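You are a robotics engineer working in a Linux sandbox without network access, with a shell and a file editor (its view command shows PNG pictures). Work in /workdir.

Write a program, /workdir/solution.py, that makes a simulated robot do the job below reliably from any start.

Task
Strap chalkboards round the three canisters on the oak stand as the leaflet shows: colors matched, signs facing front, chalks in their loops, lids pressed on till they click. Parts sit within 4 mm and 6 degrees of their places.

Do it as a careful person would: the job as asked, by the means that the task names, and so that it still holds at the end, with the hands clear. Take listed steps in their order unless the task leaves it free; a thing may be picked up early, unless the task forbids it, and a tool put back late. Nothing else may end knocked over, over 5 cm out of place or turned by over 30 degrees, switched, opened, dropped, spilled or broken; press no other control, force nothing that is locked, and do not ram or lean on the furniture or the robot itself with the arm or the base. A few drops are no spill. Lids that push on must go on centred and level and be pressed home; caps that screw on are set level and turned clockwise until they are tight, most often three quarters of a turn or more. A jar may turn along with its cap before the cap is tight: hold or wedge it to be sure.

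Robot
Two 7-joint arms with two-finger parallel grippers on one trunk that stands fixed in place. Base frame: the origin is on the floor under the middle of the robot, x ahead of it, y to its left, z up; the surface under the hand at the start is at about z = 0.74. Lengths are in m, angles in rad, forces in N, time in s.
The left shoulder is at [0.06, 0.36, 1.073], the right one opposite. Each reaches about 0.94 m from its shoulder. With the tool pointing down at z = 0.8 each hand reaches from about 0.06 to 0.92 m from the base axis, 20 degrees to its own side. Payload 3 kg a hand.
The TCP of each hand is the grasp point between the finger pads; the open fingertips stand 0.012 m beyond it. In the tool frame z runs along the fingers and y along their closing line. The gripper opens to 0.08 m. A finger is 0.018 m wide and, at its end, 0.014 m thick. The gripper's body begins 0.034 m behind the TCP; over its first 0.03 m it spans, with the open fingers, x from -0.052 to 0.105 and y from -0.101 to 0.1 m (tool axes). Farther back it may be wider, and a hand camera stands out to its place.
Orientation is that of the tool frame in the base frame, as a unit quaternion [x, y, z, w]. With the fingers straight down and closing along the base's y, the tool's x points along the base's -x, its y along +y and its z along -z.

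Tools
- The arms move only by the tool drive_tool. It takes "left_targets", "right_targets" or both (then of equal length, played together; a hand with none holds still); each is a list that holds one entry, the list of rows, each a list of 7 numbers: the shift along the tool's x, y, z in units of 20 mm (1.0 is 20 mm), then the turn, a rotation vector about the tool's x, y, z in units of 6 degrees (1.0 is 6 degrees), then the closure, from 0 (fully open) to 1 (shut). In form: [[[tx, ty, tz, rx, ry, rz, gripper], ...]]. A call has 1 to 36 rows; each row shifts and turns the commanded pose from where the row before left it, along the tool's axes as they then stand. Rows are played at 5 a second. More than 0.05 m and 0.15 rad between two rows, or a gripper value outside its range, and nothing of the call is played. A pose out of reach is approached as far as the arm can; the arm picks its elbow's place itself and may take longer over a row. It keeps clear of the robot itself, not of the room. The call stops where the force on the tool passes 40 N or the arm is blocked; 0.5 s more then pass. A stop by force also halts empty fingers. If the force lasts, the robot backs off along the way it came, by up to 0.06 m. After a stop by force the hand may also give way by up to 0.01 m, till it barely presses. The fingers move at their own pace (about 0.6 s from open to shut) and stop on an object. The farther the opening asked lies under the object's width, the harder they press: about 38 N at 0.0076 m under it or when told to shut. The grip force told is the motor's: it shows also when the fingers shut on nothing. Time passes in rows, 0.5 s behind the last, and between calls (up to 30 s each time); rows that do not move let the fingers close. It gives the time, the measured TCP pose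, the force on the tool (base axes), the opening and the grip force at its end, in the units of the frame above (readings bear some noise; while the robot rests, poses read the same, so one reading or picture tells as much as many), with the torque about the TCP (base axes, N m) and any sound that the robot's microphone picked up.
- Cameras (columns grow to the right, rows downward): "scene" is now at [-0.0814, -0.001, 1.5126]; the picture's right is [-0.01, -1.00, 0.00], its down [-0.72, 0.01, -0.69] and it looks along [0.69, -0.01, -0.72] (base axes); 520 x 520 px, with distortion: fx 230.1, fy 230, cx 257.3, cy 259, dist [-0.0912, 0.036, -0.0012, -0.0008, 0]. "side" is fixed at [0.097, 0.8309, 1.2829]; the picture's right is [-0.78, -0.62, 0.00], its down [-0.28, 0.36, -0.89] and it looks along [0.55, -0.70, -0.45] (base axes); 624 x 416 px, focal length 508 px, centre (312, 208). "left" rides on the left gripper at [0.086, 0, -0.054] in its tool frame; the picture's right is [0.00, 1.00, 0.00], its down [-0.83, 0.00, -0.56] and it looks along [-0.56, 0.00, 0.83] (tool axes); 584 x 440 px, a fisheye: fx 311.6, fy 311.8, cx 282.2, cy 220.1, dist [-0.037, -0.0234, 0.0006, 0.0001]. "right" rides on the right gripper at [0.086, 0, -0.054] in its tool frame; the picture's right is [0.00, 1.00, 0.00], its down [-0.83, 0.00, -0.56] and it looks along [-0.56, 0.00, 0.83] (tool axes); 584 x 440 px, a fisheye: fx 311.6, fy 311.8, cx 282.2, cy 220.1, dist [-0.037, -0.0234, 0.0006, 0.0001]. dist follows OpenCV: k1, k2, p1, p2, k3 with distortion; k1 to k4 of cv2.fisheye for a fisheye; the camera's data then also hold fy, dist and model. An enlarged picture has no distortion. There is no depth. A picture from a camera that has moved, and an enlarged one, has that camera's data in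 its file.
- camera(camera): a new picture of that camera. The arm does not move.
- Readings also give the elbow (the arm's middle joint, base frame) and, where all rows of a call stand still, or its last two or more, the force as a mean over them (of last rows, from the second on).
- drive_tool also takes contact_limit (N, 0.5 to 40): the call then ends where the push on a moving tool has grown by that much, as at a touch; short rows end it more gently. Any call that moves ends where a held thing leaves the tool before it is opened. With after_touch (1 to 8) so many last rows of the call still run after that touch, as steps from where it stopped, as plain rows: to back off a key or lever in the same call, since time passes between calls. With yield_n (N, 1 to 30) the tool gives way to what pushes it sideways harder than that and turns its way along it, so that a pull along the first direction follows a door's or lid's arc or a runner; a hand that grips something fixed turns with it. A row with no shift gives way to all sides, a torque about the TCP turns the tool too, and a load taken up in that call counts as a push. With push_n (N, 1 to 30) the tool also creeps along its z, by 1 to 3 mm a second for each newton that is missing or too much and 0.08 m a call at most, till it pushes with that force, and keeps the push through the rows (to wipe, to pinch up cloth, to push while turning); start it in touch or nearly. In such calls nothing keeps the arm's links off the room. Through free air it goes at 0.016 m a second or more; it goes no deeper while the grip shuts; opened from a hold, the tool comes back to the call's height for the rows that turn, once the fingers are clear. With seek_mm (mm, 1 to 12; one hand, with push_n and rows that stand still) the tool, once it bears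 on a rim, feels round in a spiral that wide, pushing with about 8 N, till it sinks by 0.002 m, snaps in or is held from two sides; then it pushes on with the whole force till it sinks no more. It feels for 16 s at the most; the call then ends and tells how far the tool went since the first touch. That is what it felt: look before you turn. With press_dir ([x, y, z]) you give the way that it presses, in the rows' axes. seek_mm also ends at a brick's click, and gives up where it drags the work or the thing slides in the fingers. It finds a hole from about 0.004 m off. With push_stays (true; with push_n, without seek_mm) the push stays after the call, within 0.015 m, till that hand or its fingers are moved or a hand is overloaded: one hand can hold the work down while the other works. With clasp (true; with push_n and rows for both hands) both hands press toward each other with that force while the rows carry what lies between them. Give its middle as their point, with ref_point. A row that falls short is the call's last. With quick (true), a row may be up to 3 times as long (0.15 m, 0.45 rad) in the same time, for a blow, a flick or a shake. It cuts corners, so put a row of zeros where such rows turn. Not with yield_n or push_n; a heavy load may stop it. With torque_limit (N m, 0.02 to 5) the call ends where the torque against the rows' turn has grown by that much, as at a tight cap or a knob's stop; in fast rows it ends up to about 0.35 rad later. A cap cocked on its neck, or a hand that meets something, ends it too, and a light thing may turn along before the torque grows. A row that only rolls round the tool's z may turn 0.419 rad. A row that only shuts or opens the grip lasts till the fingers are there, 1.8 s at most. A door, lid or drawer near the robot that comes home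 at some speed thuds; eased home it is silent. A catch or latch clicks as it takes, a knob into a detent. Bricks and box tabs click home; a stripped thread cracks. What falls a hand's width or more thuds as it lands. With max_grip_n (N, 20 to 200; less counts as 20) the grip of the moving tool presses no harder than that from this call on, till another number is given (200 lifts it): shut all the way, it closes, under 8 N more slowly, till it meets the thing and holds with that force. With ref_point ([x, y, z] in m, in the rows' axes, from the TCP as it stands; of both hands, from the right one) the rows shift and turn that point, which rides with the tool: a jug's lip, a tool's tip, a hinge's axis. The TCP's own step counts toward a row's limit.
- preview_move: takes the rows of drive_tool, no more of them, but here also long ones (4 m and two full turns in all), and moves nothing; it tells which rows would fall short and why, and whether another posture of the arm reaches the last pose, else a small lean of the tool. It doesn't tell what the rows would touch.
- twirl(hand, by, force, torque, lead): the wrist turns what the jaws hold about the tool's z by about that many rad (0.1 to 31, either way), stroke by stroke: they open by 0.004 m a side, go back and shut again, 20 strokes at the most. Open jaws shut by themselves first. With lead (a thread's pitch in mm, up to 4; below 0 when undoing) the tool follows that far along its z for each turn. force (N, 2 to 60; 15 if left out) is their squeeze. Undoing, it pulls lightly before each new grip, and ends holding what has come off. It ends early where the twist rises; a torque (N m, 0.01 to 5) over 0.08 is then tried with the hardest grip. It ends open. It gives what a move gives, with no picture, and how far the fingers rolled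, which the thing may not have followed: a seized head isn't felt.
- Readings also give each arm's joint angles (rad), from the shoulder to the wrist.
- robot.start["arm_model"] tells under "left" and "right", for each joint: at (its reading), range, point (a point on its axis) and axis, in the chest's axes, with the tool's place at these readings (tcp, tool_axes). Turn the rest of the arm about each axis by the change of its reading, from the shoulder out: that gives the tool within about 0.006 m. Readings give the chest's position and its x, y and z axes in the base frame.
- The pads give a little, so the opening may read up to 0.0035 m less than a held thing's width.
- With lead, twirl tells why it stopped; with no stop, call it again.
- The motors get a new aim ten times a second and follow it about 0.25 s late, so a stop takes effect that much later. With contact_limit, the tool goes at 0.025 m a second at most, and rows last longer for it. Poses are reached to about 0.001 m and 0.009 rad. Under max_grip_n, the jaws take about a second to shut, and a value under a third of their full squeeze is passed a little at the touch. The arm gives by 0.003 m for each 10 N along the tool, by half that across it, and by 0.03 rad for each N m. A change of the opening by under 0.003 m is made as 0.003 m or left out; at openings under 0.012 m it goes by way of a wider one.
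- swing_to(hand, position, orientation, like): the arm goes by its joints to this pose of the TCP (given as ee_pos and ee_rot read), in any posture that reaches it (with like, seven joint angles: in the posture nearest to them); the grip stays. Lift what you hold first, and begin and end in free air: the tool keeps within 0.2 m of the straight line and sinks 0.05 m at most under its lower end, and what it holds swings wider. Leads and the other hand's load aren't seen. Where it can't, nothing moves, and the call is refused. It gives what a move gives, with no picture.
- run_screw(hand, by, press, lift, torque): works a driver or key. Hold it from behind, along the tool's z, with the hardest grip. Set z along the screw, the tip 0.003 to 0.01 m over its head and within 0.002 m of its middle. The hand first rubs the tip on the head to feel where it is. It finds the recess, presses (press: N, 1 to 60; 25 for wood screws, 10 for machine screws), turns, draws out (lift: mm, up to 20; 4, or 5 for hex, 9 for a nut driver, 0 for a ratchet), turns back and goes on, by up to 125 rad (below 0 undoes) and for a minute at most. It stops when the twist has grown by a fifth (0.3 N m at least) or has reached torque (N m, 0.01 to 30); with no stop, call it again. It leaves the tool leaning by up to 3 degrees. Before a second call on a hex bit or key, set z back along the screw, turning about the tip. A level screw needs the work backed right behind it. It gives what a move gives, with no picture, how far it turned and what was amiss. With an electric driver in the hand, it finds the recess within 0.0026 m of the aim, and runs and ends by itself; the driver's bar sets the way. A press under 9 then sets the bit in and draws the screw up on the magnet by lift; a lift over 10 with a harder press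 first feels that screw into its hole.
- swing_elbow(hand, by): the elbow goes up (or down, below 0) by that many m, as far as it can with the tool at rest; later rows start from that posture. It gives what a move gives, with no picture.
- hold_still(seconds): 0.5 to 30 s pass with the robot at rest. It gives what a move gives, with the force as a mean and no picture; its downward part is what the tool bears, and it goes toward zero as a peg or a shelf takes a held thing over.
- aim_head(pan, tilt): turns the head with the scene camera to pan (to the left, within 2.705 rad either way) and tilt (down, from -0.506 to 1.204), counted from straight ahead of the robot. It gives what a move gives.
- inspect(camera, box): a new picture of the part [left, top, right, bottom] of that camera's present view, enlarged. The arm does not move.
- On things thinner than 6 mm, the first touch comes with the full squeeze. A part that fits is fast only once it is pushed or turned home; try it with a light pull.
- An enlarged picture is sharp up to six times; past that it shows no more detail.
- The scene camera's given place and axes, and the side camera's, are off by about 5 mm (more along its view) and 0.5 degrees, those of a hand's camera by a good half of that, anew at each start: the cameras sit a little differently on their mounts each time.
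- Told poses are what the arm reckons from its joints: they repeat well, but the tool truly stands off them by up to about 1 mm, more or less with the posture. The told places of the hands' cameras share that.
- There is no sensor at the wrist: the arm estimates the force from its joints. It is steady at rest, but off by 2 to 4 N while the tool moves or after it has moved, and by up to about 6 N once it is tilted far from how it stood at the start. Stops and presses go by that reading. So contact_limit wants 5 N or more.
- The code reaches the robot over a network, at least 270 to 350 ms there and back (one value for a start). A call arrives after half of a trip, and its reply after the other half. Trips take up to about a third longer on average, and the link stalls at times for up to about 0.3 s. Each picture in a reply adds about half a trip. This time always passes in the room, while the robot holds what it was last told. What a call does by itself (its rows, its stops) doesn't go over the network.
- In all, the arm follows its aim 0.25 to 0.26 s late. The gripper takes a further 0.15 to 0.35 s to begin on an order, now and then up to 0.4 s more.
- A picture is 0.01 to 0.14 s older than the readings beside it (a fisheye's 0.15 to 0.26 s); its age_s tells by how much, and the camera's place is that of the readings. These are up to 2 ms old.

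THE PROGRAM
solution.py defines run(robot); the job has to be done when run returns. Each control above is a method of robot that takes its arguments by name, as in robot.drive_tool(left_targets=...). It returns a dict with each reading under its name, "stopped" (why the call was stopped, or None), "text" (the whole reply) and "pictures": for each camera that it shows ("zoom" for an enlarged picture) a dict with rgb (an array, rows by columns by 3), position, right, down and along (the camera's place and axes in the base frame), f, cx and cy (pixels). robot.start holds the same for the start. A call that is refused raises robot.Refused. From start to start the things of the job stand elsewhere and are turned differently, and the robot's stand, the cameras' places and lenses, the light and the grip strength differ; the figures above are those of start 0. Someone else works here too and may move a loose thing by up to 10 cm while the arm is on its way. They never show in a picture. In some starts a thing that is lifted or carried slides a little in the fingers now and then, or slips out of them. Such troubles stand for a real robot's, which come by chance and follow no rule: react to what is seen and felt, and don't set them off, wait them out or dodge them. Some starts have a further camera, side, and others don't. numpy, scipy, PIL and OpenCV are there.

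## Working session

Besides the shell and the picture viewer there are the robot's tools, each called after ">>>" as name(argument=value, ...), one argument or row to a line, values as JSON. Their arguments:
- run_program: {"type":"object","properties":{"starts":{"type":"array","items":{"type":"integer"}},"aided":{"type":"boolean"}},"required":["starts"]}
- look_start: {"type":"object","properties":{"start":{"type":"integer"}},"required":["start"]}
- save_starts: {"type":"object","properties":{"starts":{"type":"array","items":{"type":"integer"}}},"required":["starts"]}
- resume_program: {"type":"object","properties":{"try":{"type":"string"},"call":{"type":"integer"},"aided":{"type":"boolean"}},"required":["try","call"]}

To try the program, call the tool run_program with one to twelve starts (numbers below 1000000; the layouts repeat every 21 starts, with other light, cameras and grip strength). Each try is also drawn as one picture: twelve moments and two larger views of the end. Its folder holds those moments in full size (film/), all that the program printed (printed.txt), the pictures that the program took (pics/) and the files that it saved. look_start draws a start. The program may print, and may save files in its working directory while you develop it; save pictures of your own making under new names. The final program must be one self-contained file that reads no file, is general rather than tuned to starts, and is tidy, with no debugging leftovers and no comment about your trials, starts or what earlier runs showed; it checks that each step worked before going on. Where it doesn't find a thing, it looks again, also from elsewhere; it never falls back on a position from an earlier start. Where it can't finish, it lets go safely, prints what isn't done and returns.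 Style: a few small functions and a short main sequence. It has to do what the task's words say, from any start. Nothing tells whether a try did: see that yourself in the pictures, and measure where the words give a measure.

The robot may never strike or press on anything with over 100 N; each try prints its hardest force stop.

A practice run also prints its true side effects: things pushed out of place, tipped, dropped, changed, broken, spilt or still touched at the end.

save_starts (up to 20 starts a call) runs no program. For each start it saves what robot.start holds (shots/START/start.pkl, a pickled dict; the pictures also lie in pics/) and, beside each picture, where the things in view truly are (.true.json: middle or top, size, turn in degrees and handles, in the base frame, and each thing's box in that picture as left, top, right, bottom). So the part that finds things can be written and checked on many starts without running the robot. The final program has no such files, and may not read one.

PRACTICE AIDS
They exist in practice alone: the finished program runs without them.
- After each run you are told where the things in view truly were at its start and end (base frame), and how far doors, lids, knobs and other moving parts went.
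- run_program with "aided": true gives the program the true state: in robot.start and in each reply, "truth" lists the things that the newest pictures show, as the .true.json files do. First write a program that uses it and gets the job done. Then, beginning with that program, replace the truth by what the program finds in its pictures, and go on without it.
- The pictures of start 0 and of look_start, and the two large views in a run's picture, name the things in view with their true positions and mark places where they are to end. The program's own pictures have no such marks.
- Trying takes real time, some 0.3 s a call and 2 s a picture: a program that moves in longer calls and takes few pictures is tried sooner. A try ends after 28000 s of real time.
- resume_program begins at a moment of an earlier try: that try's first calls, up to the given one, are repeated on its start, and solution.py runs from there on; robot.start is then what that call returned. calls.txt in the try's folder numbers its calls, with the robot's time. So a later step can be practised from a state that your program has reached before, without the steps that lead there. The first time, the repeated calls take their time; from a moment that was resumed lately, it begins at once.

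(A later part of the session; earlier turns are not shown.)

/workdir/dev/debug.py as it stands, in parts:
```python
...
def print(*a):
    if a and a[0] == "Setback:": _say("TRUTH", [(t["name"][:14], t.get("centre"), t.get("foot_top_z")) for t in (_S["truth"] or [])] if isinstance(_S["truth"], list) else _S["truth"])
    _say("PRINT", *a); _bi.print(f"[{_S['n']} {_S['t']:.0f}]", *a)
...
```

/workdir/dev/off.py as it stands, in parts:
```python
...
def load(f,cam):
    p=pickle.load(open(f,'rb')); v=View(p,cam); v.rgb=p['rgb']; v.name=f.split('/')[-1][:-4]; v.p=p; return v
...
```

>>> run_program(
  starts=[200,201,202,203,204,205,206,207,208,209,210,211],
)

```text
start 200: the program ran to its end; ended at 791 s after 467 calls; force stops 0; side effects: none; picture: runs/026_start200/film.png
truly, at the start (base frame, m): oak stand middle [0.767, -0.117, 0.758], turned -91.0 degrees; green enamel canister middle [0.642, 0.146, 0.785], turned -94.0 degrees; leather strap middle [0.843, -0.447, 0.749], turned 68.0 degrees; green bordered chalkboard middle [0.595, -0.195, 0.8], turned -93.0 degrees; yellow chalk middle [0.499, -0.299, 0.776], turned -81.0 degrees; pink enamel canister middle [0.795, 0.142, 0.785], turned -89.0 degrees; leather strap middle [0.629, -0.388, 0.749], turned -103.0 degrees; pink bordered chalkboard middle [0.605, 0.015, 0.8], turned -93.0 degrees; yellow chalk middle [0.505, -0.338, 0.776], turned -81.0 degrees; blue enamel canister middle [0.519, 0.147, 0.785], turned -97.0 degrees; leather strap middle [0.567, -0.562, 0.749], turned -53.0 degrees; blue bordered chalkboard middle [0.6, -0.09, 0.8], turned -93.0 degrees; yellow chalk middle [0.511, -0.378, 0.776], turned -81.0 degrees; green knobbed lid middle [0.819, 0.274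, 0.758], turned -28.0 degrees; pink knobbed lid middle [0.539, 0.311, 0.758], turned 22.0 degrees; blue knobbed lid middle [0.666, 0.265, 0.758], turned 19.0 degrees
truly, at the end (base frame, m): oak stand middle [0.768, -0.117, 0.758], turned -91.0 degrees; green enamel canister middle [0.765, -0.001, 0.795], turned -93.0 degrees; leather strap middle [0.757, -0.24, 0.811], turned -92.0 degrees; green bordered chalkboard middle [0.712, -0.001, 0.82], turned -91.0 degrees; yellow chalk middle [0.76, -0.284, 0.836], turned -87.0 degrees; pink enamel canister middle [0.764, -0.117, 0.795], turned -100.0 degrees; leather strap middle [0.761, -0.01, 0.811], turned -91.0 degrees; pink bordered chalkboard middle [0.711, -0.116, 0.82], turned -90.0 degrees; yellow chalk middle [0.763, -0.17, 0.836], turned -67.0 degrees; blue enamel canister middle [0.762, -0.232, 0.795], turned -128.0 degrees; leather strap middle [0.759, -0.125, 0.811], turned -90.0 degrees; blue bordered chalkboard middle [0.709, -0.231, 0.82], turned -92.0 degrees; yellow chalk middle [0.764, -0.055, 0.836], turned -62.0 degrees; green knobbed lid middle [0.765, -0.001, 0.851], turned -61.0 degrees; pink knobbed lid middle [0.764, -0.117, 0.851], turned -95.0 degrees; blue knobbed lid middle [0.762, -0.232, 0.851], turned -32.0 degrees
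The set is complete.

start 201: the program ran to its end; ended at 825 s after 474 calls; force stops 0; side effects: none; picture: runs/026_start201/film.png
truly, at the start (base frame, m): oak stand middle [0.724, -0.03, 0.758], turned -90.0 degrees; green enamel canister middle [0.647, 0.244, 0.785], turned -86.0 degrees; leather strap middle [0.809, -0.321, 0.749], turned -122.0 degrees; green bordered chalkboard middle [0.524, -0.09, 0.8], turned -100.0 degrees; yellow chalk middle [0.521, -0.198, 0.776], turned -106.0 degrees; pink enamel canister middle [0.776, 0.231, 0.785], turned 118.0 degrees; leather strap middle [0.659, -0.346, 0.749], turned -90.0 degrees; pink bordered chalkboard middle [0.558, 0.117, 0.8], turned -100.0 degrees; yellow chalk middle [0.511, -0.237, 0.776], turned -106.0 degrees; blue enamel canister middle [0.526, 0.237, 0.785], turned -83.0 degrees; leather strap middle [0.54, -0.387, 0.749], turned -92.0 degrees; blue bordered chalkboard middle [0.541, 0.013, 0.8], turned -100.0 degrees; yellow chalk middle [0.5, -0.275, 0.776], turned -106.0 degrees; green knobbed lid middle [0.788, 0.366, 0.758], turned 17.0 degrees; pink knobbed lid middle [0.533, 0.386, 0.758], turned 8.0 degrees; blue knobbed lid middle [0.668, 0.377, 0.758], turned -12.0 degrees
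truly, at the end (base frame, m): oak stand middle [0.724, -0.03, 0.758], turned -90.0 degrees; green enamel canister middle [0.719, 0.086, 0.795], turned -104.0 degrees; leather strap middle [0.716, -0.038, 0.811], turned -90.0 degrees; green bordered chalkboard middle [0.666, 0.086, 0.82], turned -90.0 degrees; yellow chalk middle [0.719, 0.034, 0.836], turned -27.0 degrees; pink enamel canister middle [0.72, -0.03, 0.795], turned 104.0 degrees; leather strap middle [0.715, 0.078, 0.811], turned -90.0 degrees; pink bordered chalkboard middle [0.667, -0.03, 0.82], turned -90.0 degrees; yellow chalk middle [0.72, -0.2, 0.836], turned -97.0 degrees; blue enamel canister middle [0.72, -0.146, 0.795], turned -126.0 degrees; leather strap middle [0.716, -0.155, 0.811], turned -90.0 degrees; blue bordered chalkboard middle [0.667, -0.147, 0.82], turned -90.0 degrees; yellow chalk middle [0.719, -0.082, 0.836], turned -80.0 degrees; green knobbed lid middle [0.719, 0.086, 0.851], turned -5.0 degrees; pink knobbed lid middle [0.72, -0.03, 0.851], turned -84.0 degrees; blue knobbed lid middle [0.72, -0.146, 0.851], turned -8.0 degrees
Setback: the left arm was stopped: stopped in row 1 (left hand): the held thing left the tool; the commanded pose is now the measured one
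Setback: the left arm was stopped: stopped in row 4 (left hand): the held thing left the tool; the commanded pose is now the measured one
The set is complete.

start 202: the program ran to its end; ended at 861 s after 485 calls; force stops 0; side effects: none; picture: runs/026_start202/film.png
truly, at the start (base frame, m): oak stand middle [0.828, -0.139, 0.758], turned -85.0 degrees; green enamel canister middle [0.761, 0.148, 0.785], turned -79.0 degrees; leather strap middle [0.902, -0.429, 0.749], turned -58.0 degrees; green bordered chalkboard middle [0.659, -0.196, 0.8], turned -100.0 degrees; yellow chalk middle [0.593, -0.322, 0.776], turned -87.0 degrees; pink enamel canister middle [0.944, 0.153, 0.785], turned -90.0 degrees; leather strap middle [0.721, -0.41, 0.749], turned -97.0 degrees; pink bordered chalkboard middle [0.694, 0.011, 0.8], turned -100.0 degrees; yellow chalk middle [0.596, -0.362, 0.776], turned -87.0 degrees; blue enamel canister middle [0.617, 0.133, 0.785], turned -87.0 degrees; leather strap middle [0.716, -0.595, 0.749], turned -62.0 degrees; blue bordered chalkboard middle [0.677, -0.093, 0.8], turned -100.0 degrees; yellow chalk middle [0.598, -0.402, 0.776], turned -87.0 degrees; green knobbed lid middle [0.888, 0.303, 0.758], turned -24.0 degrees; pink knobbed lid middle [0.621, 0.256, 0.758], turned 170.0 degrees; blue knobbed lid middle [0.763, 0.268, 0.758], turned 8.0 degrees
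truly, at the end (base frame, m): oak stand middle [0.829, -0.139, 0.758], turned -85.0 degrees; green enamel canister middle [0.814, -0.025, 0.795], turned -86.0 degrees; leather strap middle [0.832, -0.263, 0.811], turned -84.0 degrees; green bordered chalkboard middle [0.763, -0.03, 0.82], turned -85.0 degrees; yellow chalk middle [0.82, -0.078, 0.836], turned -116.0 degrees; pink enamel canister middle [0.826, -0.139, 0.795], turned -150.0 degrees; leather strap middle [0.812, -0.034, 0.811], turned -85.0 degrees; pink bordered chalkboard middle [0.774, -0.144, 0.82], turned -86.0 degrees; yellow chalk middle [0.83, -0.191, 0.836], turned -112.0 degrees; blue enamel canister middle [0.835, -0.254, 0.795], turned -99.0 degrees; leather strap middle [0.823, -0.148, 0.811], turned -86.0 degrees; blue bordered chalkboard middle [0.783, -0.259, 0.82], turned -84.0 degrees; yellow chalk middle [0.84, -0.307, 0.836], turned -111.0 degrees; green knobbed lid middle [0.814, -0.025, 0.851], turned -51.0 degrees; pink knobbed lid middle [0.826, -0.139, 0.851], turned 95.0 degrees; blue knobbed lid middle [0.835, -0.254, 0.851], turned -19.0 degrees
The set is complete.

start 203: the program ran to its end; ended at 1722 s after 773 calls; force stops 0; side effects: pantry blue on the floor; picture: runs/026_start203/film.png
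truly, at the start (base frame, m): oak stand middle [0.776, -0.023, 0.758], turned -87.0 degrees; green enamel canister middle [0.705, 0.238, 0.785], turned -90.0 degrees; leather strap middle [0.876, -0.305, 0.749], turned -120.0 degrees; green bordered chalkboard middle [0.594, -0.09, 0.8], turned -90.0 degrees; yellow chalk middle [0.551, -0.225, 0.776], turned -82.0 degrees; pink enamel canister middle [0.833, 0.262, 0.785], turned -88.0 degrees; leather strap middle [0.725, -0.303, 0.749], turned -82.0 degrees; pink bordered chalkboard middle [0.594, 0.12, 0.8], turned -90.0 degrees; yellow chalk middle [0.556, -0.265, 0.776], turned -82.0 degrees; blue enamel canister middle [0.569, 0.244, 0.785], turned 112.0 degrees; leather strap middle [0.67, -0.455, 0.749], turned -106.0 degrees; blue bordered chalkboard middle [0.594, 0.015, 0.8], turned -90.0 degrees; yellow chalk middle [0.562, -0.305, 0.776], turned -82.0 degrees; green knobbed lid middle [0.845, 0.378, 0.758], turned -16.0 degrees; pink knobbed lid middle [0.569, 0.389, 0.758], turned -3.0 degrees; blue knobbed lid middle [0.707, 0.383, 0.758], turned 18.0 degrees
truly, at the end (base frame, m): oak stand middle [0.776, -0.023, 0.758], turned -87.0 degrees; green enamel canister middle [0.767, 0.094, 0.795], turned -104.0 degrees; leather strap middle [0.876, -0.305, 0.749], turned -120.0 degrees; green bordered chalkboard middle [0.714, 0.091, 0.82], turned -87.0 degrees; yellow chalk middle [0.769, 0.041, 0.836], turned 2.0 degrees; pink enamel canister middle [0.772, -0.023, 0.795], turned -109.0 degrees; leather strap middle [0.769, -0.032, 0.811], turned -87.0 degrees; pink bordered chalkboard middle [0.721, -0.025, 0.82], turned -87.0 degrees; yellow chalk middle [0.556, -0.265, 0.776], turned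 -82.0 degrees; blue enamel canister middle [0.629, 0.292, 0.044], turned 129.0 degrees; leather strap middle [0.763, 0.085, 0.811], turned -87.0 degrees; blue bordered chalkboard middle [0.595, 0.015, 0.8], turned -90.0 degrees; yellow chalk middle [0.776, -0.076, 0.836], turned -68.0 degrees; green knobbed lid middle [0.767, 0.094, 0.851], turned -80.0 degrees; pink knobbed lid middle [0.772, -0.023, 0.851], turned -151.0 degrees; blue knobbed lid middle [0.707, 0.383, 0.758], turned 18.0 degrees
Setback: the canister (pink) is not where it was seen
Setback: the right arm was stopped: stopped in row 5 (right hand): the held thing left the tool; the commanded pose is now the measured one
Setback: the canister (blue) was not found
Setback: the canister (blue) was not found
Setback: the canister (blue) was not found
Setback: the canister (blue) was not found
Setback: the canister (blue) was not found
Setback: the canister (blue) was not found
Not done: canister (blue), strap (blue), chalkboard (blue), lid (blue), chalk (blue)

start 204: the program ran to its end; ended at 938 s after 502 calls; force stops 0; side effects: none; picture: runs/026_start204/film.png
truly, at the start (base frame, m): oak stand middle [0.752, -0.094, 0.758], turned -89.0 degrees; green enamel canister middle [0.695, 0.2, 0.785], turned -97.0 degrees; leather strap middle [0.818, -0.405, 0.749], turned -90.0 degrees; green bordered chalkboard middle [0.642, -0.134, 0.8], turned -90.0 degrees; yellow chalk middle [0.544, -0.164, 0.776], turned -84.0 degrees; pink enamel canister middle [0.82, 0.206, 0.785], turned -88.0 degrees; leather strap middle [0.671, -0.362, 0.749], turned -93.0 degrees; pink bordered chalkboard middle [0.642, 0.076, 0.8], turned -90.0 degrees; yellow chalk middle [0.548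, -0.204, 0.776], turned -84.0 degrees; blue enamel canister middle [0.579, 0.202, 0.785], turned -96.0 degrees; leather strap middle [0.674, -0.533, 0.749], turned -103.0 degrees; blue bordered chalkboard middle [0.642, -0.029, 0.8], turned -90.0 degrees; yellow chalk middle [0.553, -0.244, 0.776], turned -84.0 degrees; green knobbed lid middle [0.839, 0.356, 0.758], turned 17.0 degrees; pink knobbed lid middle [0.588, 0.324, 0.758], turned 25.0 degrees; blue knobbed lid middle [0.71, 0.354, 0.758], turned 6.0 degrees
truly, at the end (base frame, m): oak stand middle [0.752, -0.095, 0.758], turned -89.0 degrees; green enamel canister middle [0.747, 0.022, 0.795], turned -111.0 degrees; leather strap middle [0.747, -0.22, 0.811], turned -89.0 degrees; green bordered chalkboard middle [0.695, 0.022, 0.82], turned -89.0 degrees; yellow chalk middle [0.751, -0.265, 0.836], turned -102.0 degrees; pink enamel canister middle [0.75, -0.095, 0.795], turned -130.0 degrees; leather strap middle [0.744, 0.014, 0.811], turned -89.0 degrees; pink bordered chalkboard middle [0.697, -0.095, 0.82], turned -90.0 degrees; yellow chalk middle [0.75, -0.147, 0.836], turned -80.0 degrees; blue enamel canister middle [0.75, -0.211, 0.795], turned -134.0 degrees; leather strap middle [0.746, -0.103, 0.811], turned -90.0 degrees; blue bordered chalkboard middle [0.698, -0.213, 0.82], turned -89.0 degrees; yellow chalk middle [0.749, -0.031, 0.836], turned -62.0 degrees; green knobbed lid middle [0.747, 0.022, 0.851], turned 57.0 degrees; pink knobbed lid middle [0.75, -0.095, 0.851], turned -127.0 degrees; blue knobbed lid middle [0.75, -0.211, 0.851], turned -108.0 degrees
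Setback: the strap (pink) is not where it was seen
Setback: the lid (pink) would not go into its place
The set is complete.

start 205: the program ran to its end; ended at 812 s after 443 calls; force stops 0; side effects: none; picture: runs/026_start205/film.png
truly, at the start (base frame, m): oak stand middle [0.811, -0.085, 0.758], turned -93.0 degrees; green enamel canister middle [0.705, 0.201, 0.785], turned -87.0 degrees; leather strap middle [0.823, -0.363, 0.749], turned -86.0 degrees; green bordered chalkboard middle [0.611, -0.136, 0.8], turned -95.0 degrees; yellow chalk middle [0.574, -0.273, 0.776], turned -83.0 degrees; pink enamel canister middle [0.914, 0.178, 0.785], turned -100.0 degrees; leather strap middle [0.688, -0.365, 0.749], turned -93.0 degrees; pink bordered chalkboard middle [0.628, 0.074, 0.8], turned -95.0 degrees; yellow chalk middle [0.579, -0.313, 0.776], turned -83.0 degrees; blue enamel canister middle [0.597, 0.213, 0.785], turned -91.0 degrees; leather strap middle [0.714, -0.53, 0.749], turned -73.0 degrees; blue bordered chalkboard middle [0.62, -0.031, 0.8], turned -95.0 degrees; yellow chalk middle [0.583, -0.353, 0.776], turned -83.0 degrees; green knobbed lid middle [0.81, 0.327, 0.758], turned 0.0 degrees; pink knobbed lid middle [0.587, 0.339, 0.758], turned 22.0 degrees; blue knobbed lid middle [0.702, 0.344, 0.758], turned -3.0 degrees
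truly, at the end (base frame, m): oak stand middle [0.812, -0.085, 0.758], turned -93.0 degrees; green enamel canister middle [0.815, 0.03, 0.795], turned -104.0 degrees; leather strap middle [0.811, 0.023, 0.811], turned -93.0 degrees; green bordered chalkboard middle [0.763, 0.032, 0.82], turned -93.0 degrees; yellow chalk middle [0.799, -0.253, 0.836], turned -79.0 degrees; pink enamel canister middle [0.809, -0.086, 0.795], turned -111.0 degrees; leather strap middle [0.804, -0.093, 0.811], turned -95.0 degrees; pink bordered chalkboard middle [0.756, -0.081, 0.82], turned -95.0 degrees; yellow chalk middle [0.813, -0.021, 0.836], turned -107.0 degrees; blue enamel canister middle [0.801, -0.201, 0.795], turned -164.0 degrees; leather strap middle [0.798, -0.209, 0.811], turned -93.0 degrees; blue bordered chalkboard middle [0.749, -0.198, 0.82], turned -93.0 degrees; yellow chalk middle [0.805, -0.138, 0.836], turned -91.0 degrees; green knobbed lid middle [0.815, 0.03, 0.851], turned -83.0 degrees; pink knobbed lid middle [0.809, -0.086, 0.851], turned -143.0 degrees; blue knobbed lid middle [0.801, -0.201, 0.851], turned -90.0 degrees
The set is complete.

start 206: the program ran to its end; ended at 1055 s after 563 calls; force stops 0; side effects: none; picture: runs/026_start206/film.png
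truly, at the start (base frame, m): oak stand middle [0.752, -0.135, 0.758], turned 73.0 degrees; green enamel canister middle [0.695, 0.126, 0.785], turned -85.0 degrees; leather strap middle [0.841, -0.41, 0.749], turned -106.0 degrees; green bordered chalkboard middle [0.568, -0.197, 0.8], turned -85.0 degrees; yellow chalk middle [0.574, -0.343, 0.776], turned -89.0 degrees; pink enamel canister middle [0.92, 0.148, 0.785], turned -109.0 degrees; leather strap middle [0.7, -0.413, 0.749], turned -96.0 degrees; pink bordered chalkboard middle [0.551, 0.012, 0.8], turned -85.0 degrees; yellow chalk middle [0.575, -0.383, 0.776], turned -89.0 degrees; blue enamel canister middle [0.563, 0.138, 0.785], turned -94.0 degrees; leather strap middle [0.626, -0.57, 0.749], turned -90.0 degrees; blue bordered chalkboard middle [0.559, -0.092, 0.8], turned -85.0 degrees; yellow chalk middle [0.576, -0.423, 0.776], turned -89.0 degrees; green knobbed lid middle [0.819, 0.274, 0.758], turned 16.0 degrees; pink knobbed lid middle [0.583, 0.297, 0.758], turned -13.0 degrees; blue knobbed lid middle [0.711, 0.29, 0.758], turned 178.0 degrees
truly, at the end (base frame, m): oak stand middle [0.753, -0.135, 0.758], turned -89.0 degrees; green enamel canister middle [0.747, -0.019, 0.795], turned -125.0 degrees; leather strap middle [0.748, -0.26, 0.811], turned -90.0 degrees; green bordered chalkboard middle [0.694, -0.019, 0.82], turned -90.0 degrees; yellow chalk middle [0.747, -0.072, 0.836], turned -76.0 degrees; pink enamel canister middle [0.749, -0.136, 0.795], turned -130.0 degrees; leather strap middle [0.743, -0.027, 0.811], turned -90.0 degrees; pink bordered chalkboard middle [0.697, -0.137, 0.82], turned -89.0 degrees; yellow chalk middle [0.75, -0.188, 0.836], turned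 -73.0 degrees; blue enamel canister middle [0.751, -0.251, 0.795], turned -123.0 degrees; leather strap middle [0.745, -0.144, 0.811], turned -89.0 degrees; blue bordered chalkboard middle [0.699, -0.252, 0.82], turned -90.0 degrees; yellow chalk middle [0.751, -0.305, 0.836], turned -86.0 degrees; green knobbed lid middle [0.747, -0.019, 0.851], turned 0.0 degrees; pink knobbed lid middle [0.749, -0.136, 0.851], turned -161.0 degrees; blue knobbed lid middle [0.751, -0.251, 0.851], turned 128.0 degrees
Setback: the right arm was stopped: stopped in row 36 (right hand): the held thing left the tool; the commanded pose is now the measured one
Setback: the right arm was stopped: stopped in row 5 (right hand): the held thing left the tool; the commanded pose is now the measured one
Setback: the left arm was stopped: stopped in row 6 (left hand): the held thing left the tool; the commanded pose is now the measured one
Setback: the left arm was stopped: stopped in row 6 (left hand): the held thing left the tool; the commanded pose is now the measured one
The set is complete.

start 207: the program ran to its end; ended at 811 s after 462 calls; force stops 0; side effects: none; picture: runs/026_start207/film.png
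truly, at the start (base frame, m): oak stand middle [0.748, 0.036, 0.758], turned -87.0 degrees; green enamel canister middle [0.705, 0.298, 0.785], turned -98.0 degrees; leather strap middle [0.892, -0.259, 0.749], turned -100.0 degrees; green bordered chalkboard middle [0.613, -0.055, 0.8], turned -90.0 degrees; yellow chalk middle [0.551, -0.168, 0.776], turned -86.0 degrees; pink enamel canister middle [0.835, 0.309, 0.785], turned -83.0 degrees; leather strap middle [0.712, -0.253, 0.749], turned -91.0 degrees; pink bordered chalkboard middle [0.613, 0.155, 0.8], turned -90.0 degrees; yellow chalk middle [0.554, -0.207, 0.776], turned -86.0 degrees; blue enamel canister middle [0.568, 0.279, 0.785], turned -85.0 degrees; leather strap middle [0.607, -0.426, 0.749], turned -111.0 degrees; blue bordered chalkboard middle [0.613, 0.05, 0.8], turned -90.0 degrees; yellow chalk middle [0.557, -0.247, 0.776], turned -86.0 degrees; green knobbed lid middle [0.814, 0.457, 0.758], turned -14.0 degrees; pink knobbed lid middle [0.58, 0.446, 0.758], turned 0.0 degrees; blue knobbed lid middle [0.693, 0.438, 0.758], turned 0.0 degrees
truly, at the end (base frame, m): oak stand middle [0.749, 0.036, 0.758], turned -87.0 degrees; green enamel canister middle [0.739, 0.153, 0.795], turned -101.0 degrees; leather strap middle [0.746, -0.089, 0.811], turned -89.0 degrees; green bordered chalkboard middle [0.687, 0.15, 0.82], turned -86.0 degrees; yellow chalk middle [0.743, 0.101, 0.836], turned -24.0 degrees; pink enamel canister middle [0.745, 0.035, 0.795], turned -144.0 degrees; leather strap middle [0.742, 0.027, 0.811], turned -88.0 degrees; pink bordered chalkboard middle [0.693, 0.033, 0.82], turned -88.0 degrees; yellow chalk middle [0.75, -0.133, 0.836], turned -82.0 degrees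; blue enamel canister middle [0.75, -0.08, 0.795], turned -125.0 degrees; leather strap middle [0.736, 0.145, 0.811], turned -86.0 degrees; blue bordered chalkboard middle [0.697, -0.082, 0.82], turned -89.0 degrees; yellow chalk middle [0.747, -0.018, 0.836], turned -77.0 degrees; green knobbed lid middle [0.739, 0.153, 0.851], turned -62.0 degrees; pink knobbed lid middle [0.745, 0.035, 0.851], turned -76.0 degrees; blue knobbed lid middle [0.75, -0.08, 0.851], turned -163.0 degrees
Setback: the lid (green) is not where it was seen
The set is complete.

start 208: the program ran to its end; ended at 952 s after 516 calls; force stops 0; side effects: none; picture: runs/026_start208/film.png
truly, at the start (base frame, m): oak stand middle [0.728, -0.132, 0.758], turned -89.0 degrees; green enamel canister middle [0.711, 0.144, 0.785], turned -97.0 degrees; leather strap middle [0.911, -0.407, 0.749], turned -59.0 degrees; green bordered chalkboard middle [0.609, -0.185, 0.8], turned -80.0 degrees; yellow chalk middle [0.582, -0.297, 0.776], turned -93.0 degrees; pink enamel canister middle [0.828, 0.13, 0.785], turned -90.0 degrees; leather strap middle [0.706, -0.467, 0.749], turned -97.0 degrees; pink bordered chalkboard middle [0.573, 0.022, 0.8], turned -80.0 degrees; yellow chalk middle [0.58, -0.337, 0.776], turned -93.0 degrees; blue enamel canister middle [0.571, 0.143, 0.785], turned -86.0 degrees; leather strap middle [0.594, -0.517, 0.749], turned -93.0 degrees; blue bordered chalkboard middle [0.591, -0.082, 0.8], turned -80.0 degrees; yellow chalk middle [0.577, -0.377, 0.776], turned -93.0 degrees; green knobbed lid middle [0.838, 0.268, 0.758], turned -55.0 degrees; pink knobbed lid middle [0.579, 0.282, 0.758], turned 19.0 degrees; blue knobbed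 lid middle [0.708, 0.269, 0.758], turned 10.0 degrees
truly, at the end (base frame, m): oak stand middle [0.728, -0.132, 0.758], turned -89.0 degrees; green enamel canister middle [0.722, -0.016, 0.795], turned -131.0 degrees; leather strap middle [0.724, -0.255, 0.811], turned -88.0 degrees; green bordered chalkboard middle [0.67, -0.018, 0.82], turned -88.0 degrees; yellow chalk middle [0.724, -0.068, 0.836], turned -82.0 degrees; pink enamel canister middle [0.724, -0.132, 0.795], turned -159.0 degrees; leather strap middle [0.718, -0.024, 0.811], turned -88.0 degrees; pink bordered chalkboard middle [0.672, -0.134, 0.82], turned -89.0 degrees; yellow chalk middle [0.726, -0.186, 0.836], turned -78.0 degrees; blue enamel canister middle [0.728, -0.248, 0.795], turned -118.0 degrees; leather strap middle [0.721, -0.141, 0.811], turned -89.0 degrees; blue bordered chalkboard middle [0.675, -0.25, 0.82], turned -88.0 degrees; yellow chalk middle [0.73, -0.299, 0.836], turned -91.0 degrees; green knobbed lid middle [0.722, -0.016, 0.851], turned -115.0 degrees; pink knobbed lid middle [0.724, -0.132, 0.851], turned -136.0 degrees; blue knobbed lid middle [0.728, -0.248, 0.851], turned -66.0 degrees
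Setback: the left arm was stopped: stopped in row 5 (left hand): the held thing left the tool; the commanded pose is now the measured one
Setback: the right arm was stopped: stopped in row 6 (right hand): the held thing left the tool; the commanded pose is now the measured one
The set is complete.

start 209: the program ran to its end; ended at 773 s after 443 calls; force stops 0; side effects: none; picture: runs/026_start209/film.png
truly, at the start (base frame, m): oak stand middle [0.758, 0.024, 0.758], turned -89.0 degrees; green enamel canister middle [0.708, 0.301, 0.785], turned -74.0 degrees; leather strap middle [0.854, -0.287, 0.749], turned -58.0 degrees; green bordered chalkboard middle [0.632, -0.028, 0.8], turned -71.0 degrees; yellow chalk middle [0.567, -0.183, 0.776], turned -87.0 degrees; pink enamel canister middle [0.837, 0.307, 0.785], turned -95.0 degrees; leather strap middle [0.707, -0.275, 0.749], turned -90.0 degrees; pink bordered chalkboard middle [0.564, 0.171, 0.8], turned -71.0 degrees; yellow chalk middle [0.569, -0.223, 0.776], turned -87.0 degrees; blue enamel canister middle [0.562, 0.29, 0.785], turned -91.0 degrees; leather strap middle [0.699, -0.453, 0.749], turned -66.0 degrees; blue bordered chalkboard middle [0.598, 0.072, 0.8], turned -71.0 degrees; yellow chalk middle [0.571, -0.263, 0.776], turned -87.0 degrees; green knobbed lid middle [0.811, 0.454, 0.758], turned 14.0 degrees; pink knobbed lid middle [0.587, 0.411, 0.758], turned -9.0 degrees; blue knobbed lid middle [0.702, 0.422, 0.758], turned 0.0 degrees
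truly, at the end (base frame, m): oak stand middle [0.758, 0.024, 0.758], turned -89.0 degrees; green enamel canister middle [0.754, 0.14, 0.795], turned -78.0 degrees; leather strap middle [0.753, -0.101, 0.811], turned -90.0 degrees; green bordered chalkboard middle [0.702, 0.139, 0.82], turned -89.0 degrees; yellow chalk middle [0.754, 0.087, 0.836], turned -25.0 degrees; pink enamel canister middle [0.754, 0.024, 0.795], turned -141.0 degrees; leather strap middle [0.75, 0.132, 0.811], turned -89.0 degrees; pink bordered chalkboard middle [0.701, 0.023, 0.82], turned -89.0 degrees; yellow chalk middle [0.756, -0.146, 0.836], turned -80.0 degrees; blue enamel canister middle [0.756, -0.093, 0.795], turned -123.0 degrees; leather strap middle [0.75, 0.016, 0.811], turned -89.0 degrees; blue bordered chalkboard middle [0.704, -0.092, 0.82], turned -90.0 degrees; yellow chalk middle [0.754, -0.029, 0.836], turned -79.0 degrees; green knobbed lid middle [0.754, 0.14, 0.851], turned 18.0 degrees; pink knobbed lid middle [0.754, 0.024, 0.851], turned -85.0 degrees; blue knobbed lid middle [0.756, -0.093, 0.851], turned -163.0 degrees
The set is complete.

start 210: the program ran to its end; ended at 782 s after 442 calls; force stops 0; side effects: none; picture: runs/026_start210/film.png
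truly, at the start (base frame, m): oak stand middle [0.781, 0.02, 0.758], turned -93.0 degrees; green enamel canister middle [0.716, 0.286, 0.785], turned -95.0 degrees; leather strap middle [0.872, -0.291, 0.749], turned -96.0 degrees; green bordered chalkboard middle [0.555, -0.04, 0.8], turned -95.0 degrees; yellow chalk middle [0.569, -0.149, 0.776], turned -101.0 degrees; pink enamel canister middle [0.906, 0.312, 0.785], turned -89.0 degrees; leather strap middle [0.737, -0.292, 0.749], turned -77.0 degrees; pink bordered chalkboard middle [0.571, 0.169, 0.8], turned -95.0 degrees; yellow chalk middle [0.561, -0.189, 0.776], turned -101.0 degrees; blue enamel canister middle [0.589, 0.299, 0.785], turned -86.0 degrees; leather strap middle [0.703, -0.439, 0.749], turned -79.0 degrees; blue bordered chalkboard middle [0.563, 0.065, 0.8], turned -95.0 degrees; yellow chalk middle [0.554, -0.228, 0.776], turned -101.0 degrees; green knobbed lid middle [0.897, 0.445, 0.758], turned -13.0 degrees; pink knobbed lid middle [0.587, 0.438, 0.758], turned 2.0 degrees; blue knobbed lid middle [0.778, 0.443, 0.758], turned -11.0 degrees
truly, at the end (base frame, m): oak stand middle [0.781, 0.02, 0.758], turned -93.0 degrees; green enamel canister middle [0.784, 0.136, 0.795], turned -104.0 degrees; leather strap middle [0.78, 0.129, 0.811], turned -94.0 degrees; green bordered chalkboard middle [0.732, 0.14, 0.82], turned -94.0 degrees; yellow chalk middle [0.768, -0.15, 0.836], turned -110.0 degrees; pink enamel canister middle [0.777, 0.02, 0.795], turned -156.0 degrees; leather strap middle [0.774, 0.011, 0.811], turned -93.0 degrees; pink bordered chalkboard middle [0.726, 0.022, 0.82], turned -93.0 degrees; yellow chalk middle [0.78, 0.084, 0.836], turned -29.0 degrees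; blue enamel canister middle [0.77, -0.097, 0.795], turned -91.0 degrees; leather strap middle [0.767, -0.105, 0.811], turned -94.0 degrees; blue bordered chalkboard middle [0.719, -0.095, 0.82], turned -94.0 degrees; yellow chalk middle [0.775, -0.033, 0.836], turned -114.0 degrees; green knobbed lid middle [0.784, 0.136, 0.851], turned 48.0 degrees; pink knobbed lid middle [0.777, 0.02, 0.851], turned -140.0 degrees; blue knobbed lid middle [0.77, -0.097, 0.851], turned -147.0 degrees
The set is complete.

start 211: the program ran to its end; ended at 800 s after 456 calls; force stops 0; side effects: none; picture: runs/026_start211/film.png
truly, at the start (base frame, m): oak stand middle [0.8, 0.019, 0.758], turned -97.0 degrees; green enamel canister middle [0.715, 0.302, 0.785], turned -92.0 degrees; leather strap middle [0.932, -0.268, 0.749], turned -121.0 degrees; green bordered chalkboard middle [0.642, -0.038, 0.8], turned -95.0 degrees; yellow chalk middle [0.578, -0.149, 0.776], turned -90.0 degrees; pink enamel canister middle [0.825, 0.293, 0.785], turned -89.0 degrees; leather strap middle [0.785, -0.307, 0.749], turned -102.0 degrees; pink bordered chalkboard middle [0.66, 0.172, 0.8], turned -95.0 degrees; yellow chalk middle [0.578, -0.189, 0.776], turned -90.0 degrees; blue enamel canister middle [0.597, 0.297, 0.785], turned -106.0 degrees; leather strap middle [0.637, -0.383, 0.749], turned -102.0 degrees; blue bordered chalkboard middle [0.651, 0.067, 0.8], turned -95.0 degrees; yellow chalk middle [0.578, -0.229, 0.776], turned -90.0 degrees; green knobbed lid middle [0.854, 0.458, 0.758], turned 11.0 degrees; pink knobbed lid middle [0.59, 0.449, 0.758], turned -6.0 degrees; blue knobbed lid middle [0.718, 0.443, 0.758], turned 17.0 degrees
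truly, at the end (base frame, m): oak stand middle [0.8, 0.018, 0.758], turned -97.0 degrees; green enamel canister middle [0.81, 0.133, 0.795], turned -135.0 degrees; leather strap middle [0.778, -0.104, 0.811], turned -96.0 degrees; green bordered chalkboard middle [0.758, 0.139, 0.82], turned -96.0 degrees; yellow chalk middle [0.804, 0.081, 0.836], turned -25.0 degrees; pink enamel canister middle [0.796, 0.019, 0.795], turned -98.0 degrees; leather strap middle [0.805, 0.125, 0.811], turned -96.0 degrees; pink bordered chalkboard middle [0.745, 0.024, 0.82], turned -96.0 degrees; yellow chalk middle [0.778, -0.148, 0.836], turned -80.0 degrees; blue enamel canister middle [0.783, -0.096, 0.795], turned -115.0 degrees; leather strap middle [0.792, 0.012, 0.811], turned -96.0 degrees; blue bordered chalkboard middle [0.731, -0.091, 0.82], turned -96.0 degrees; yellow chalk middle [0.792, -0.033, 0.836], turned -124.0 degrees; green knobbed lid middle [0.81, 0.133, 0.851], turned 23.0 degrees; pink knobbed lid middle [0.796, 0.019, 0.851], turned -154.0 degrees; blue knobbed lid middle [0.783, -0.096, 0.851], turned -124.0 degrees
The set is complete.
```

```bash
cd /workdir
cp -r src dev/src_run026; ls runs/026_start203/pics | grep png | head -130 | tr '\n' ' '; sed -n 95,135p runs/026_start203/calls.txt | tr '\n' ';'; python3 - <<'E'
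import json,glob
for f in sorted(glob.glob('/workdir/runs/026_start203/pics/*_zoom.json'))[20:52]:
    j=json.load(open(f)); print(f[-13:-10],[round(v,3) for v in j['position']],end='; ')
E
```

```text
000_left.png 000_right.png 000_scene.png 000_side.png 001_left.png 002_right.png 004_scene.png 010_zoom.png 011_zoom.png 013_zoom.png 017_zoom.png 020_zoom.png 022_zoom.png 025_zoom.png 027_zoom.png 030_zoom.png 032_zoom.png 039_zoom.png 042_zoom.png 044_zoom.png 047_zoom.png 049_zoom.png 052_zoom.png 054_zoom.png 058_zoom.png 059_zoom.png 060_zoom.png 061_zoom.png 063_zoom.png 064_zoom.png 065_zoom.png 066_zoom.png 067_zoom.png 071_zoom.png 080_zoom.png 081_zoom.png 088_zoom.png 089_zoom.png 093_zoom.png 094_zoom.png 095_zoom.png 098_zoom.png 105_zoom.png 106_zoom.png 107_zoom.png 110_zoom.png 113_zoom.png 119_zoom.png 121_zoom.png 127_zoom.png 135_zoom.png 136_zoom.png 142_zoom.png 143_zoom.png 147_zoom.png 148_zoom.png 149_zoom.png 152_zoom.png 165_zoom.png 166_zoom.png 167_zoom.png 170_zoom.png 173_zoom.png 179_zoom.png 181_zoom.png 186_zoom.png 192_zoom.png 197_zoom.png 203_zoom.png 208_zoom.png 214_zoom.png 219_zoom.png 221_zoom.png 228_zoom.png 230_zoom.png 235_zoom.png 241_zoom.png 244_zoom.png 245_zoom.png 246_zoom.png 247_zoom.png 248_zoom.png 249_zoom.png 252_zoom.png 254_zoom.png 260_zoom.png 262_zoom.png 267_zoom.png 272_zoom.png 278_zoom.png 283_zoom.png 288_zoom.png 294_zoom.png 299_zoom.png 301_zoom.png 307_zoom.png 309_zoom.png 314_zoom.png 319_zoom.png 322_zoom.png 323_zoom.png 324_zoom.png 326_zoom.png 327_zoom.png 328_zoom.png 331_zoom.png 333_zoom.png 339_zoom.png 341_zoom.png 346_zoom.png 351_zoom.png 356_zoom.png 362_zoom.png 367_zoom.png 372_zoom.png 377_zoom.png 380_zoom.png 385_zoom.png 387_zoom.png 393_zoom.png 398_zoom.png 401_zoom.png 402_zoom.png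 403_zoom.png 404_zoom.png 405_zoom.png 406_zoom.png 409_zoom.png 415_zoom.png 416_zoom.png 95 199.2 s swing_to;96 201.4 s drive_tool;97 201.7 s inspect;98 204.0 s drive_tool;99 204.4 s inspect;100 205.8 s drive_tool;101 209.5 s swing_to;102 213.4 s swing_to;103 215.5 s drive_tool;104 215.8 s inspect;105 217.2 s drive_tool;106 218.3 s drive_tool;107 220.4 s drive_tool;108 222.6 s drive_tool;109 224.5 s drive_tool;110 229.9 s drive_tool;111 230.3 s inspect;112 230.9 s inspect;113 232.8 s drive_tool;114 233.8 s drive_tool;115 236.1 s drive_tool;116 238.3 s drive_tool;117 240.4 s drive_tool;118 240.8 s inspect;119 241.4 s inspect;120 243.9 s drive_tool;121 247.8 s swing_to;122 248.2 s inspect;123 248.7 s inspect;124 249.2 s inspect;125 254.4 s swing_to;126 256.6 s drive_tool;127 256.9 s inspect;128 258.3 s drive_tool;129 259.3 s drive_tool;130 261.4 s drive_tool;131 263.6 s drive_tool;132 265.5 s drive_tool;133 267.6 s drive_tool;134 269.8 s drive_tool;135 271.9 s drive_tool;061 [-0.078, -0.0, 1.518]; 063 [-0.078, -0.0, 1.518]; 064 [-0.078, -0.0, 1.518]; 065 [-0.078, -0.0, 1.518]; 066 [-0.078, -0.0, 1.518]; 067 [-0.078, -0.0, 1.518]; 071 [0.628, 0.292, 0.935]; 080 [0.707, 0.165, 0.916]; 081 [0.706, 0.165, 0.915]; 088 [0.705, 0.165, 0.94]; 089 [0.705, 0.165, 0.94]; 093 [-0.078, -0.0, 1.518]; 094 [-0.078, -0.0, 1.518]; 095 [-0.078, -0.0, 1.518]; 098 [0.754, 0.324, 0.921]; 105 [-0.079, -0.0, 1.518]; 106 [-0.078, -0.0, 1.518]; 107 [-0.078, -0.0, 1.518]; 110 [0.703, 0.362, 1.038]; 113 [0.711, 0.211, 1.038]; 119 [0.746, 0.308, 1.008]; 121 [0.666, 0.263, 1.053]; 127 [0.776, 0.257, 0.908]; 135 [0.686, 0.037, 0.888]; 136 [0.686, 0.037, 0.888]; 142 [0.685, 0.04, 0.913]; 143 [0.685, 0.04, 0.913]; 147 [-0.078, -0.0, 1.518]; 148 [-0.078, -0.0, 1.518]; 149 [-0.078, -0.0, 1.518]; 152 [0.601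, 0.155, 0.936]; 165 [-0.078, -0.0, 1.518]; 
```

View /workdir/runs/026_start203/film.png

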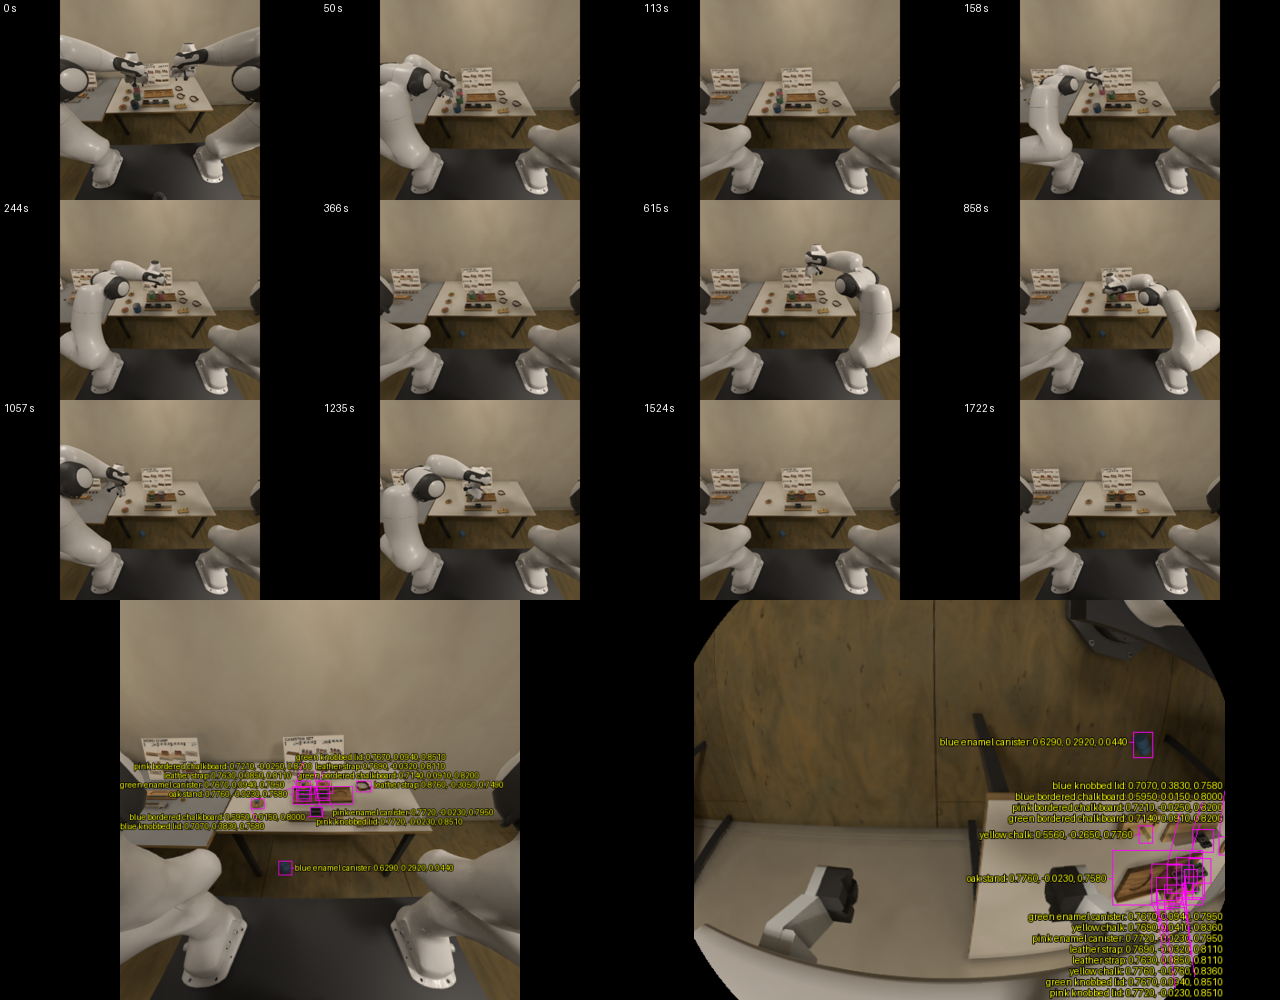

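```bash
cd /workdir; cat > dev/check.py <<'E'
# lines: start | stand x y yaw | canisters g p b (x y) | straps (x y yaw) | boards g p b (x y yaw) | chalks (x y)   in mm; lids had the canisters' x y
import sys,numpy as np
for l in sys.stdin:
    s,st,can,strap,board,chalk=[np.array(p.split(),float) for p in l.split('|')]
    a=np.radians(st[2]); R=np.array([[np.cos(a),np.sin(a)],[-np.sin(a),np.cos(a)]]); o=[]
    for name,v,n,nom,ordered in (('canister/lid',can,2,(0,-4),1),('strap',strap,3,(8.5,-8.4),0),('board',board,3,(0,-56.3),1),('chalk',chalk,2,(52.6,-4),0)):
        v=v.reshape(3,n); p=(v[:,:2]-st[:2])@R.T-nom
        if not ordered: p=p[p[:,0].argsort()]
        o.append('%s %.1f mm'%(name,np.linalg.norm(p-[[-116,0],[0,0],[116,0]],axis=1).max())+(' %d deg'%abs(v[:,2]-st[2]).max() if n==3 else ''))
    print(int(s[0]),'; '.join(o))
E
python3 dev/check.py <<'E'
200|768 -117 -91|765 -1 764 -117 762 -232|757 -240 -92 761 -10 -91 759 -125 -90|712 -1 -91 711 -116 -90 709 -231 -92|760 -284 763 -170 764 -55
201|724 -30 -90|719 86 720 -30 720 -146|716 -38 -90 715 78 -90 716 -155 -90|666 86 -90 667 -30 -90 667 -147 -90|719 34 720 -200 719 -82
202|829 -139 -85|814 -25 826 -139 835 -254|832 -263 -84 812 -34 -85 823 -148 -86|763 -30 -85 774 -144 -86 783 -259 -84|820 -78 830 -191 840 -307
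204|752 -95 -89|747 22 750 -95 750 -211|747 -220 -89 744 14 -89 746 -103 -90|695 22 -89 697 -95 -90 698 -213 -89|751 -265 750 -147 749 -31
205|812 -85 -93|815 30 809 -86 801 -201|811 23 -93 804 -93 -95 798 -209 -93|763 32 -93 756 -81 -95 749 -198 -93|799 -253 813 -21 805 -138
206|753 -135 -89|747 -19 749 -136 751 -251|748 -260 -90 743 -27 -90 745 -144 -89|694 -19 -90 697 -137 -89 699 -252 -90|747 -72 750 -188 751 -305
207|749 36 -87|739 153 745 35 750 -80|746 -89 -89 742 27 -88 736 145 -86|687 150 -86 693 33 -88 697 -82 -89|743 101 750 -133 747 -18
208|728 -132 -89|722 -16 724 -132 728 -248|724 -255 -88 718 -24 -88 721 -141 -89|670 -18 -88 672 -134 -89 675 -250 -88|724 -68 726 -186 730 -299
209|758 24 -89|754 140 754 24 756 -93|753 -101 -90 750 132 -89 750 16 -89|702 139 -89 701 23 -89 704 -92 -90|754 87 756 -146 754 -29
210|781 20 -93|784 136 777 20 770 -97|780 129 -94 774 11 -93 767 -105 -94|732 140 -94 726 22 -93 719 -95 -94|768 -150 780 84 775 -33
211|800 18 -97|810 133 796 19 783 -96|778 -104 -96 805 125 -96 792 12 -96|758 139 -96 745 24 -96 731 -91 -96|804 81 778 -148 792 -33
E
python3 - <<'E'
import json,glob
L=[(f[-13:-10].strip('/'),json.load(open(f))['position']) for f in sorted(glob.glob('/workdir/runs/026_start204/pics/*_zoom.json'))]
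print('; '.join(f"{n}:{'H' if p[2]>1.4 else '%.2f,%.2f,%.2f'%tuple(p)}" for n,p in L if 340<int(n)<460))
E
```

```text
200 canister/lid 1.0 mm; strap 1.4 mm 1 deg; board 2.0 mm 1 deg; chalk 1.8 mm
201 canister/lid 1.0 mm; strap 0.8 mm 0 deg; board 1.7 mm 0 deg; chalk 1.4 mm
202 canister/lid 1.5 mm; strap 1.6 mm 1 deg; board 1.7 mm 1 deg; chalk 1.9 mm
204 canister/lid 2.0 mm; strap 2.8 mm 1 deg; board 2.4 mm 1 deg; chalk 2.2 mm
205 canister/lid 1.6 mm; strap 1.8 mm 2 deg; board 2.1 mm 2 deg; chalk 1.7 mm
206 canister/lid 0.9 mm; strap 1.3 mm 1 deg; board 1.2 mm 1 deg; chalk 1.7 mm
207 canister/lid 1.4 mm; strap 2.3 mm 2 deg; board 2.0 mm 2 deg; chalk 3.9 mm
208 canister/lid 2.0 mm; strap 2.8 mm 1 deg; board 1.6 mm 1 deg; chalk 3.5 mm
209 canister/lid 2.0 mm; strap 2.4 mm 1 deg; board 2.3 mm 1 deg; chalk 1.7 mm
210 canister/lid 1.7 mm; strap 2.1 mm 1 deg; board 2.1 mm 1 deg; chalk 1.8 mm
211 canister/lid 1.3 mm; strap 2.0 mm 1 deg; board 1.2 mm 1 deg; chalk 2.7 mm
341:0.91,0.35,0.90; 349:0.79,0.05,0.97; 350:0.79,0.05,0.97; 357:0.81,0.06,0.99; 358:0.81,0.06,0.99; 362:H; 363:H; 364:H; 367:0.55,0.38,0.91; 374:0.78,-0.11,0.98; 375:0.78,-0.11,0.98; 379:0.56,0.36,0.88; 389:H; 390:H; 391:H; 394:0.55,0.44,1.01; 396:0.48,0.28,1.01; 402:0.45,0.39,0.98; 404:0.61,0.31,1.03; 409:0.55,0.39,0.90; 415:0.79,-0.12,0.97; 416:0.79,-0.12,0.97; 423:0.81,-0.13,0.99; 424:0.81,-0.13,0.99; 427:H; 428:H; 429:H; 432:0.66,0.42,0.88; 438:0.54,0.26,0.86; 447:0.53,0.28,0.88; 450:H; 451:H; 452:H; 455:0.65,0.21,0.90
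```

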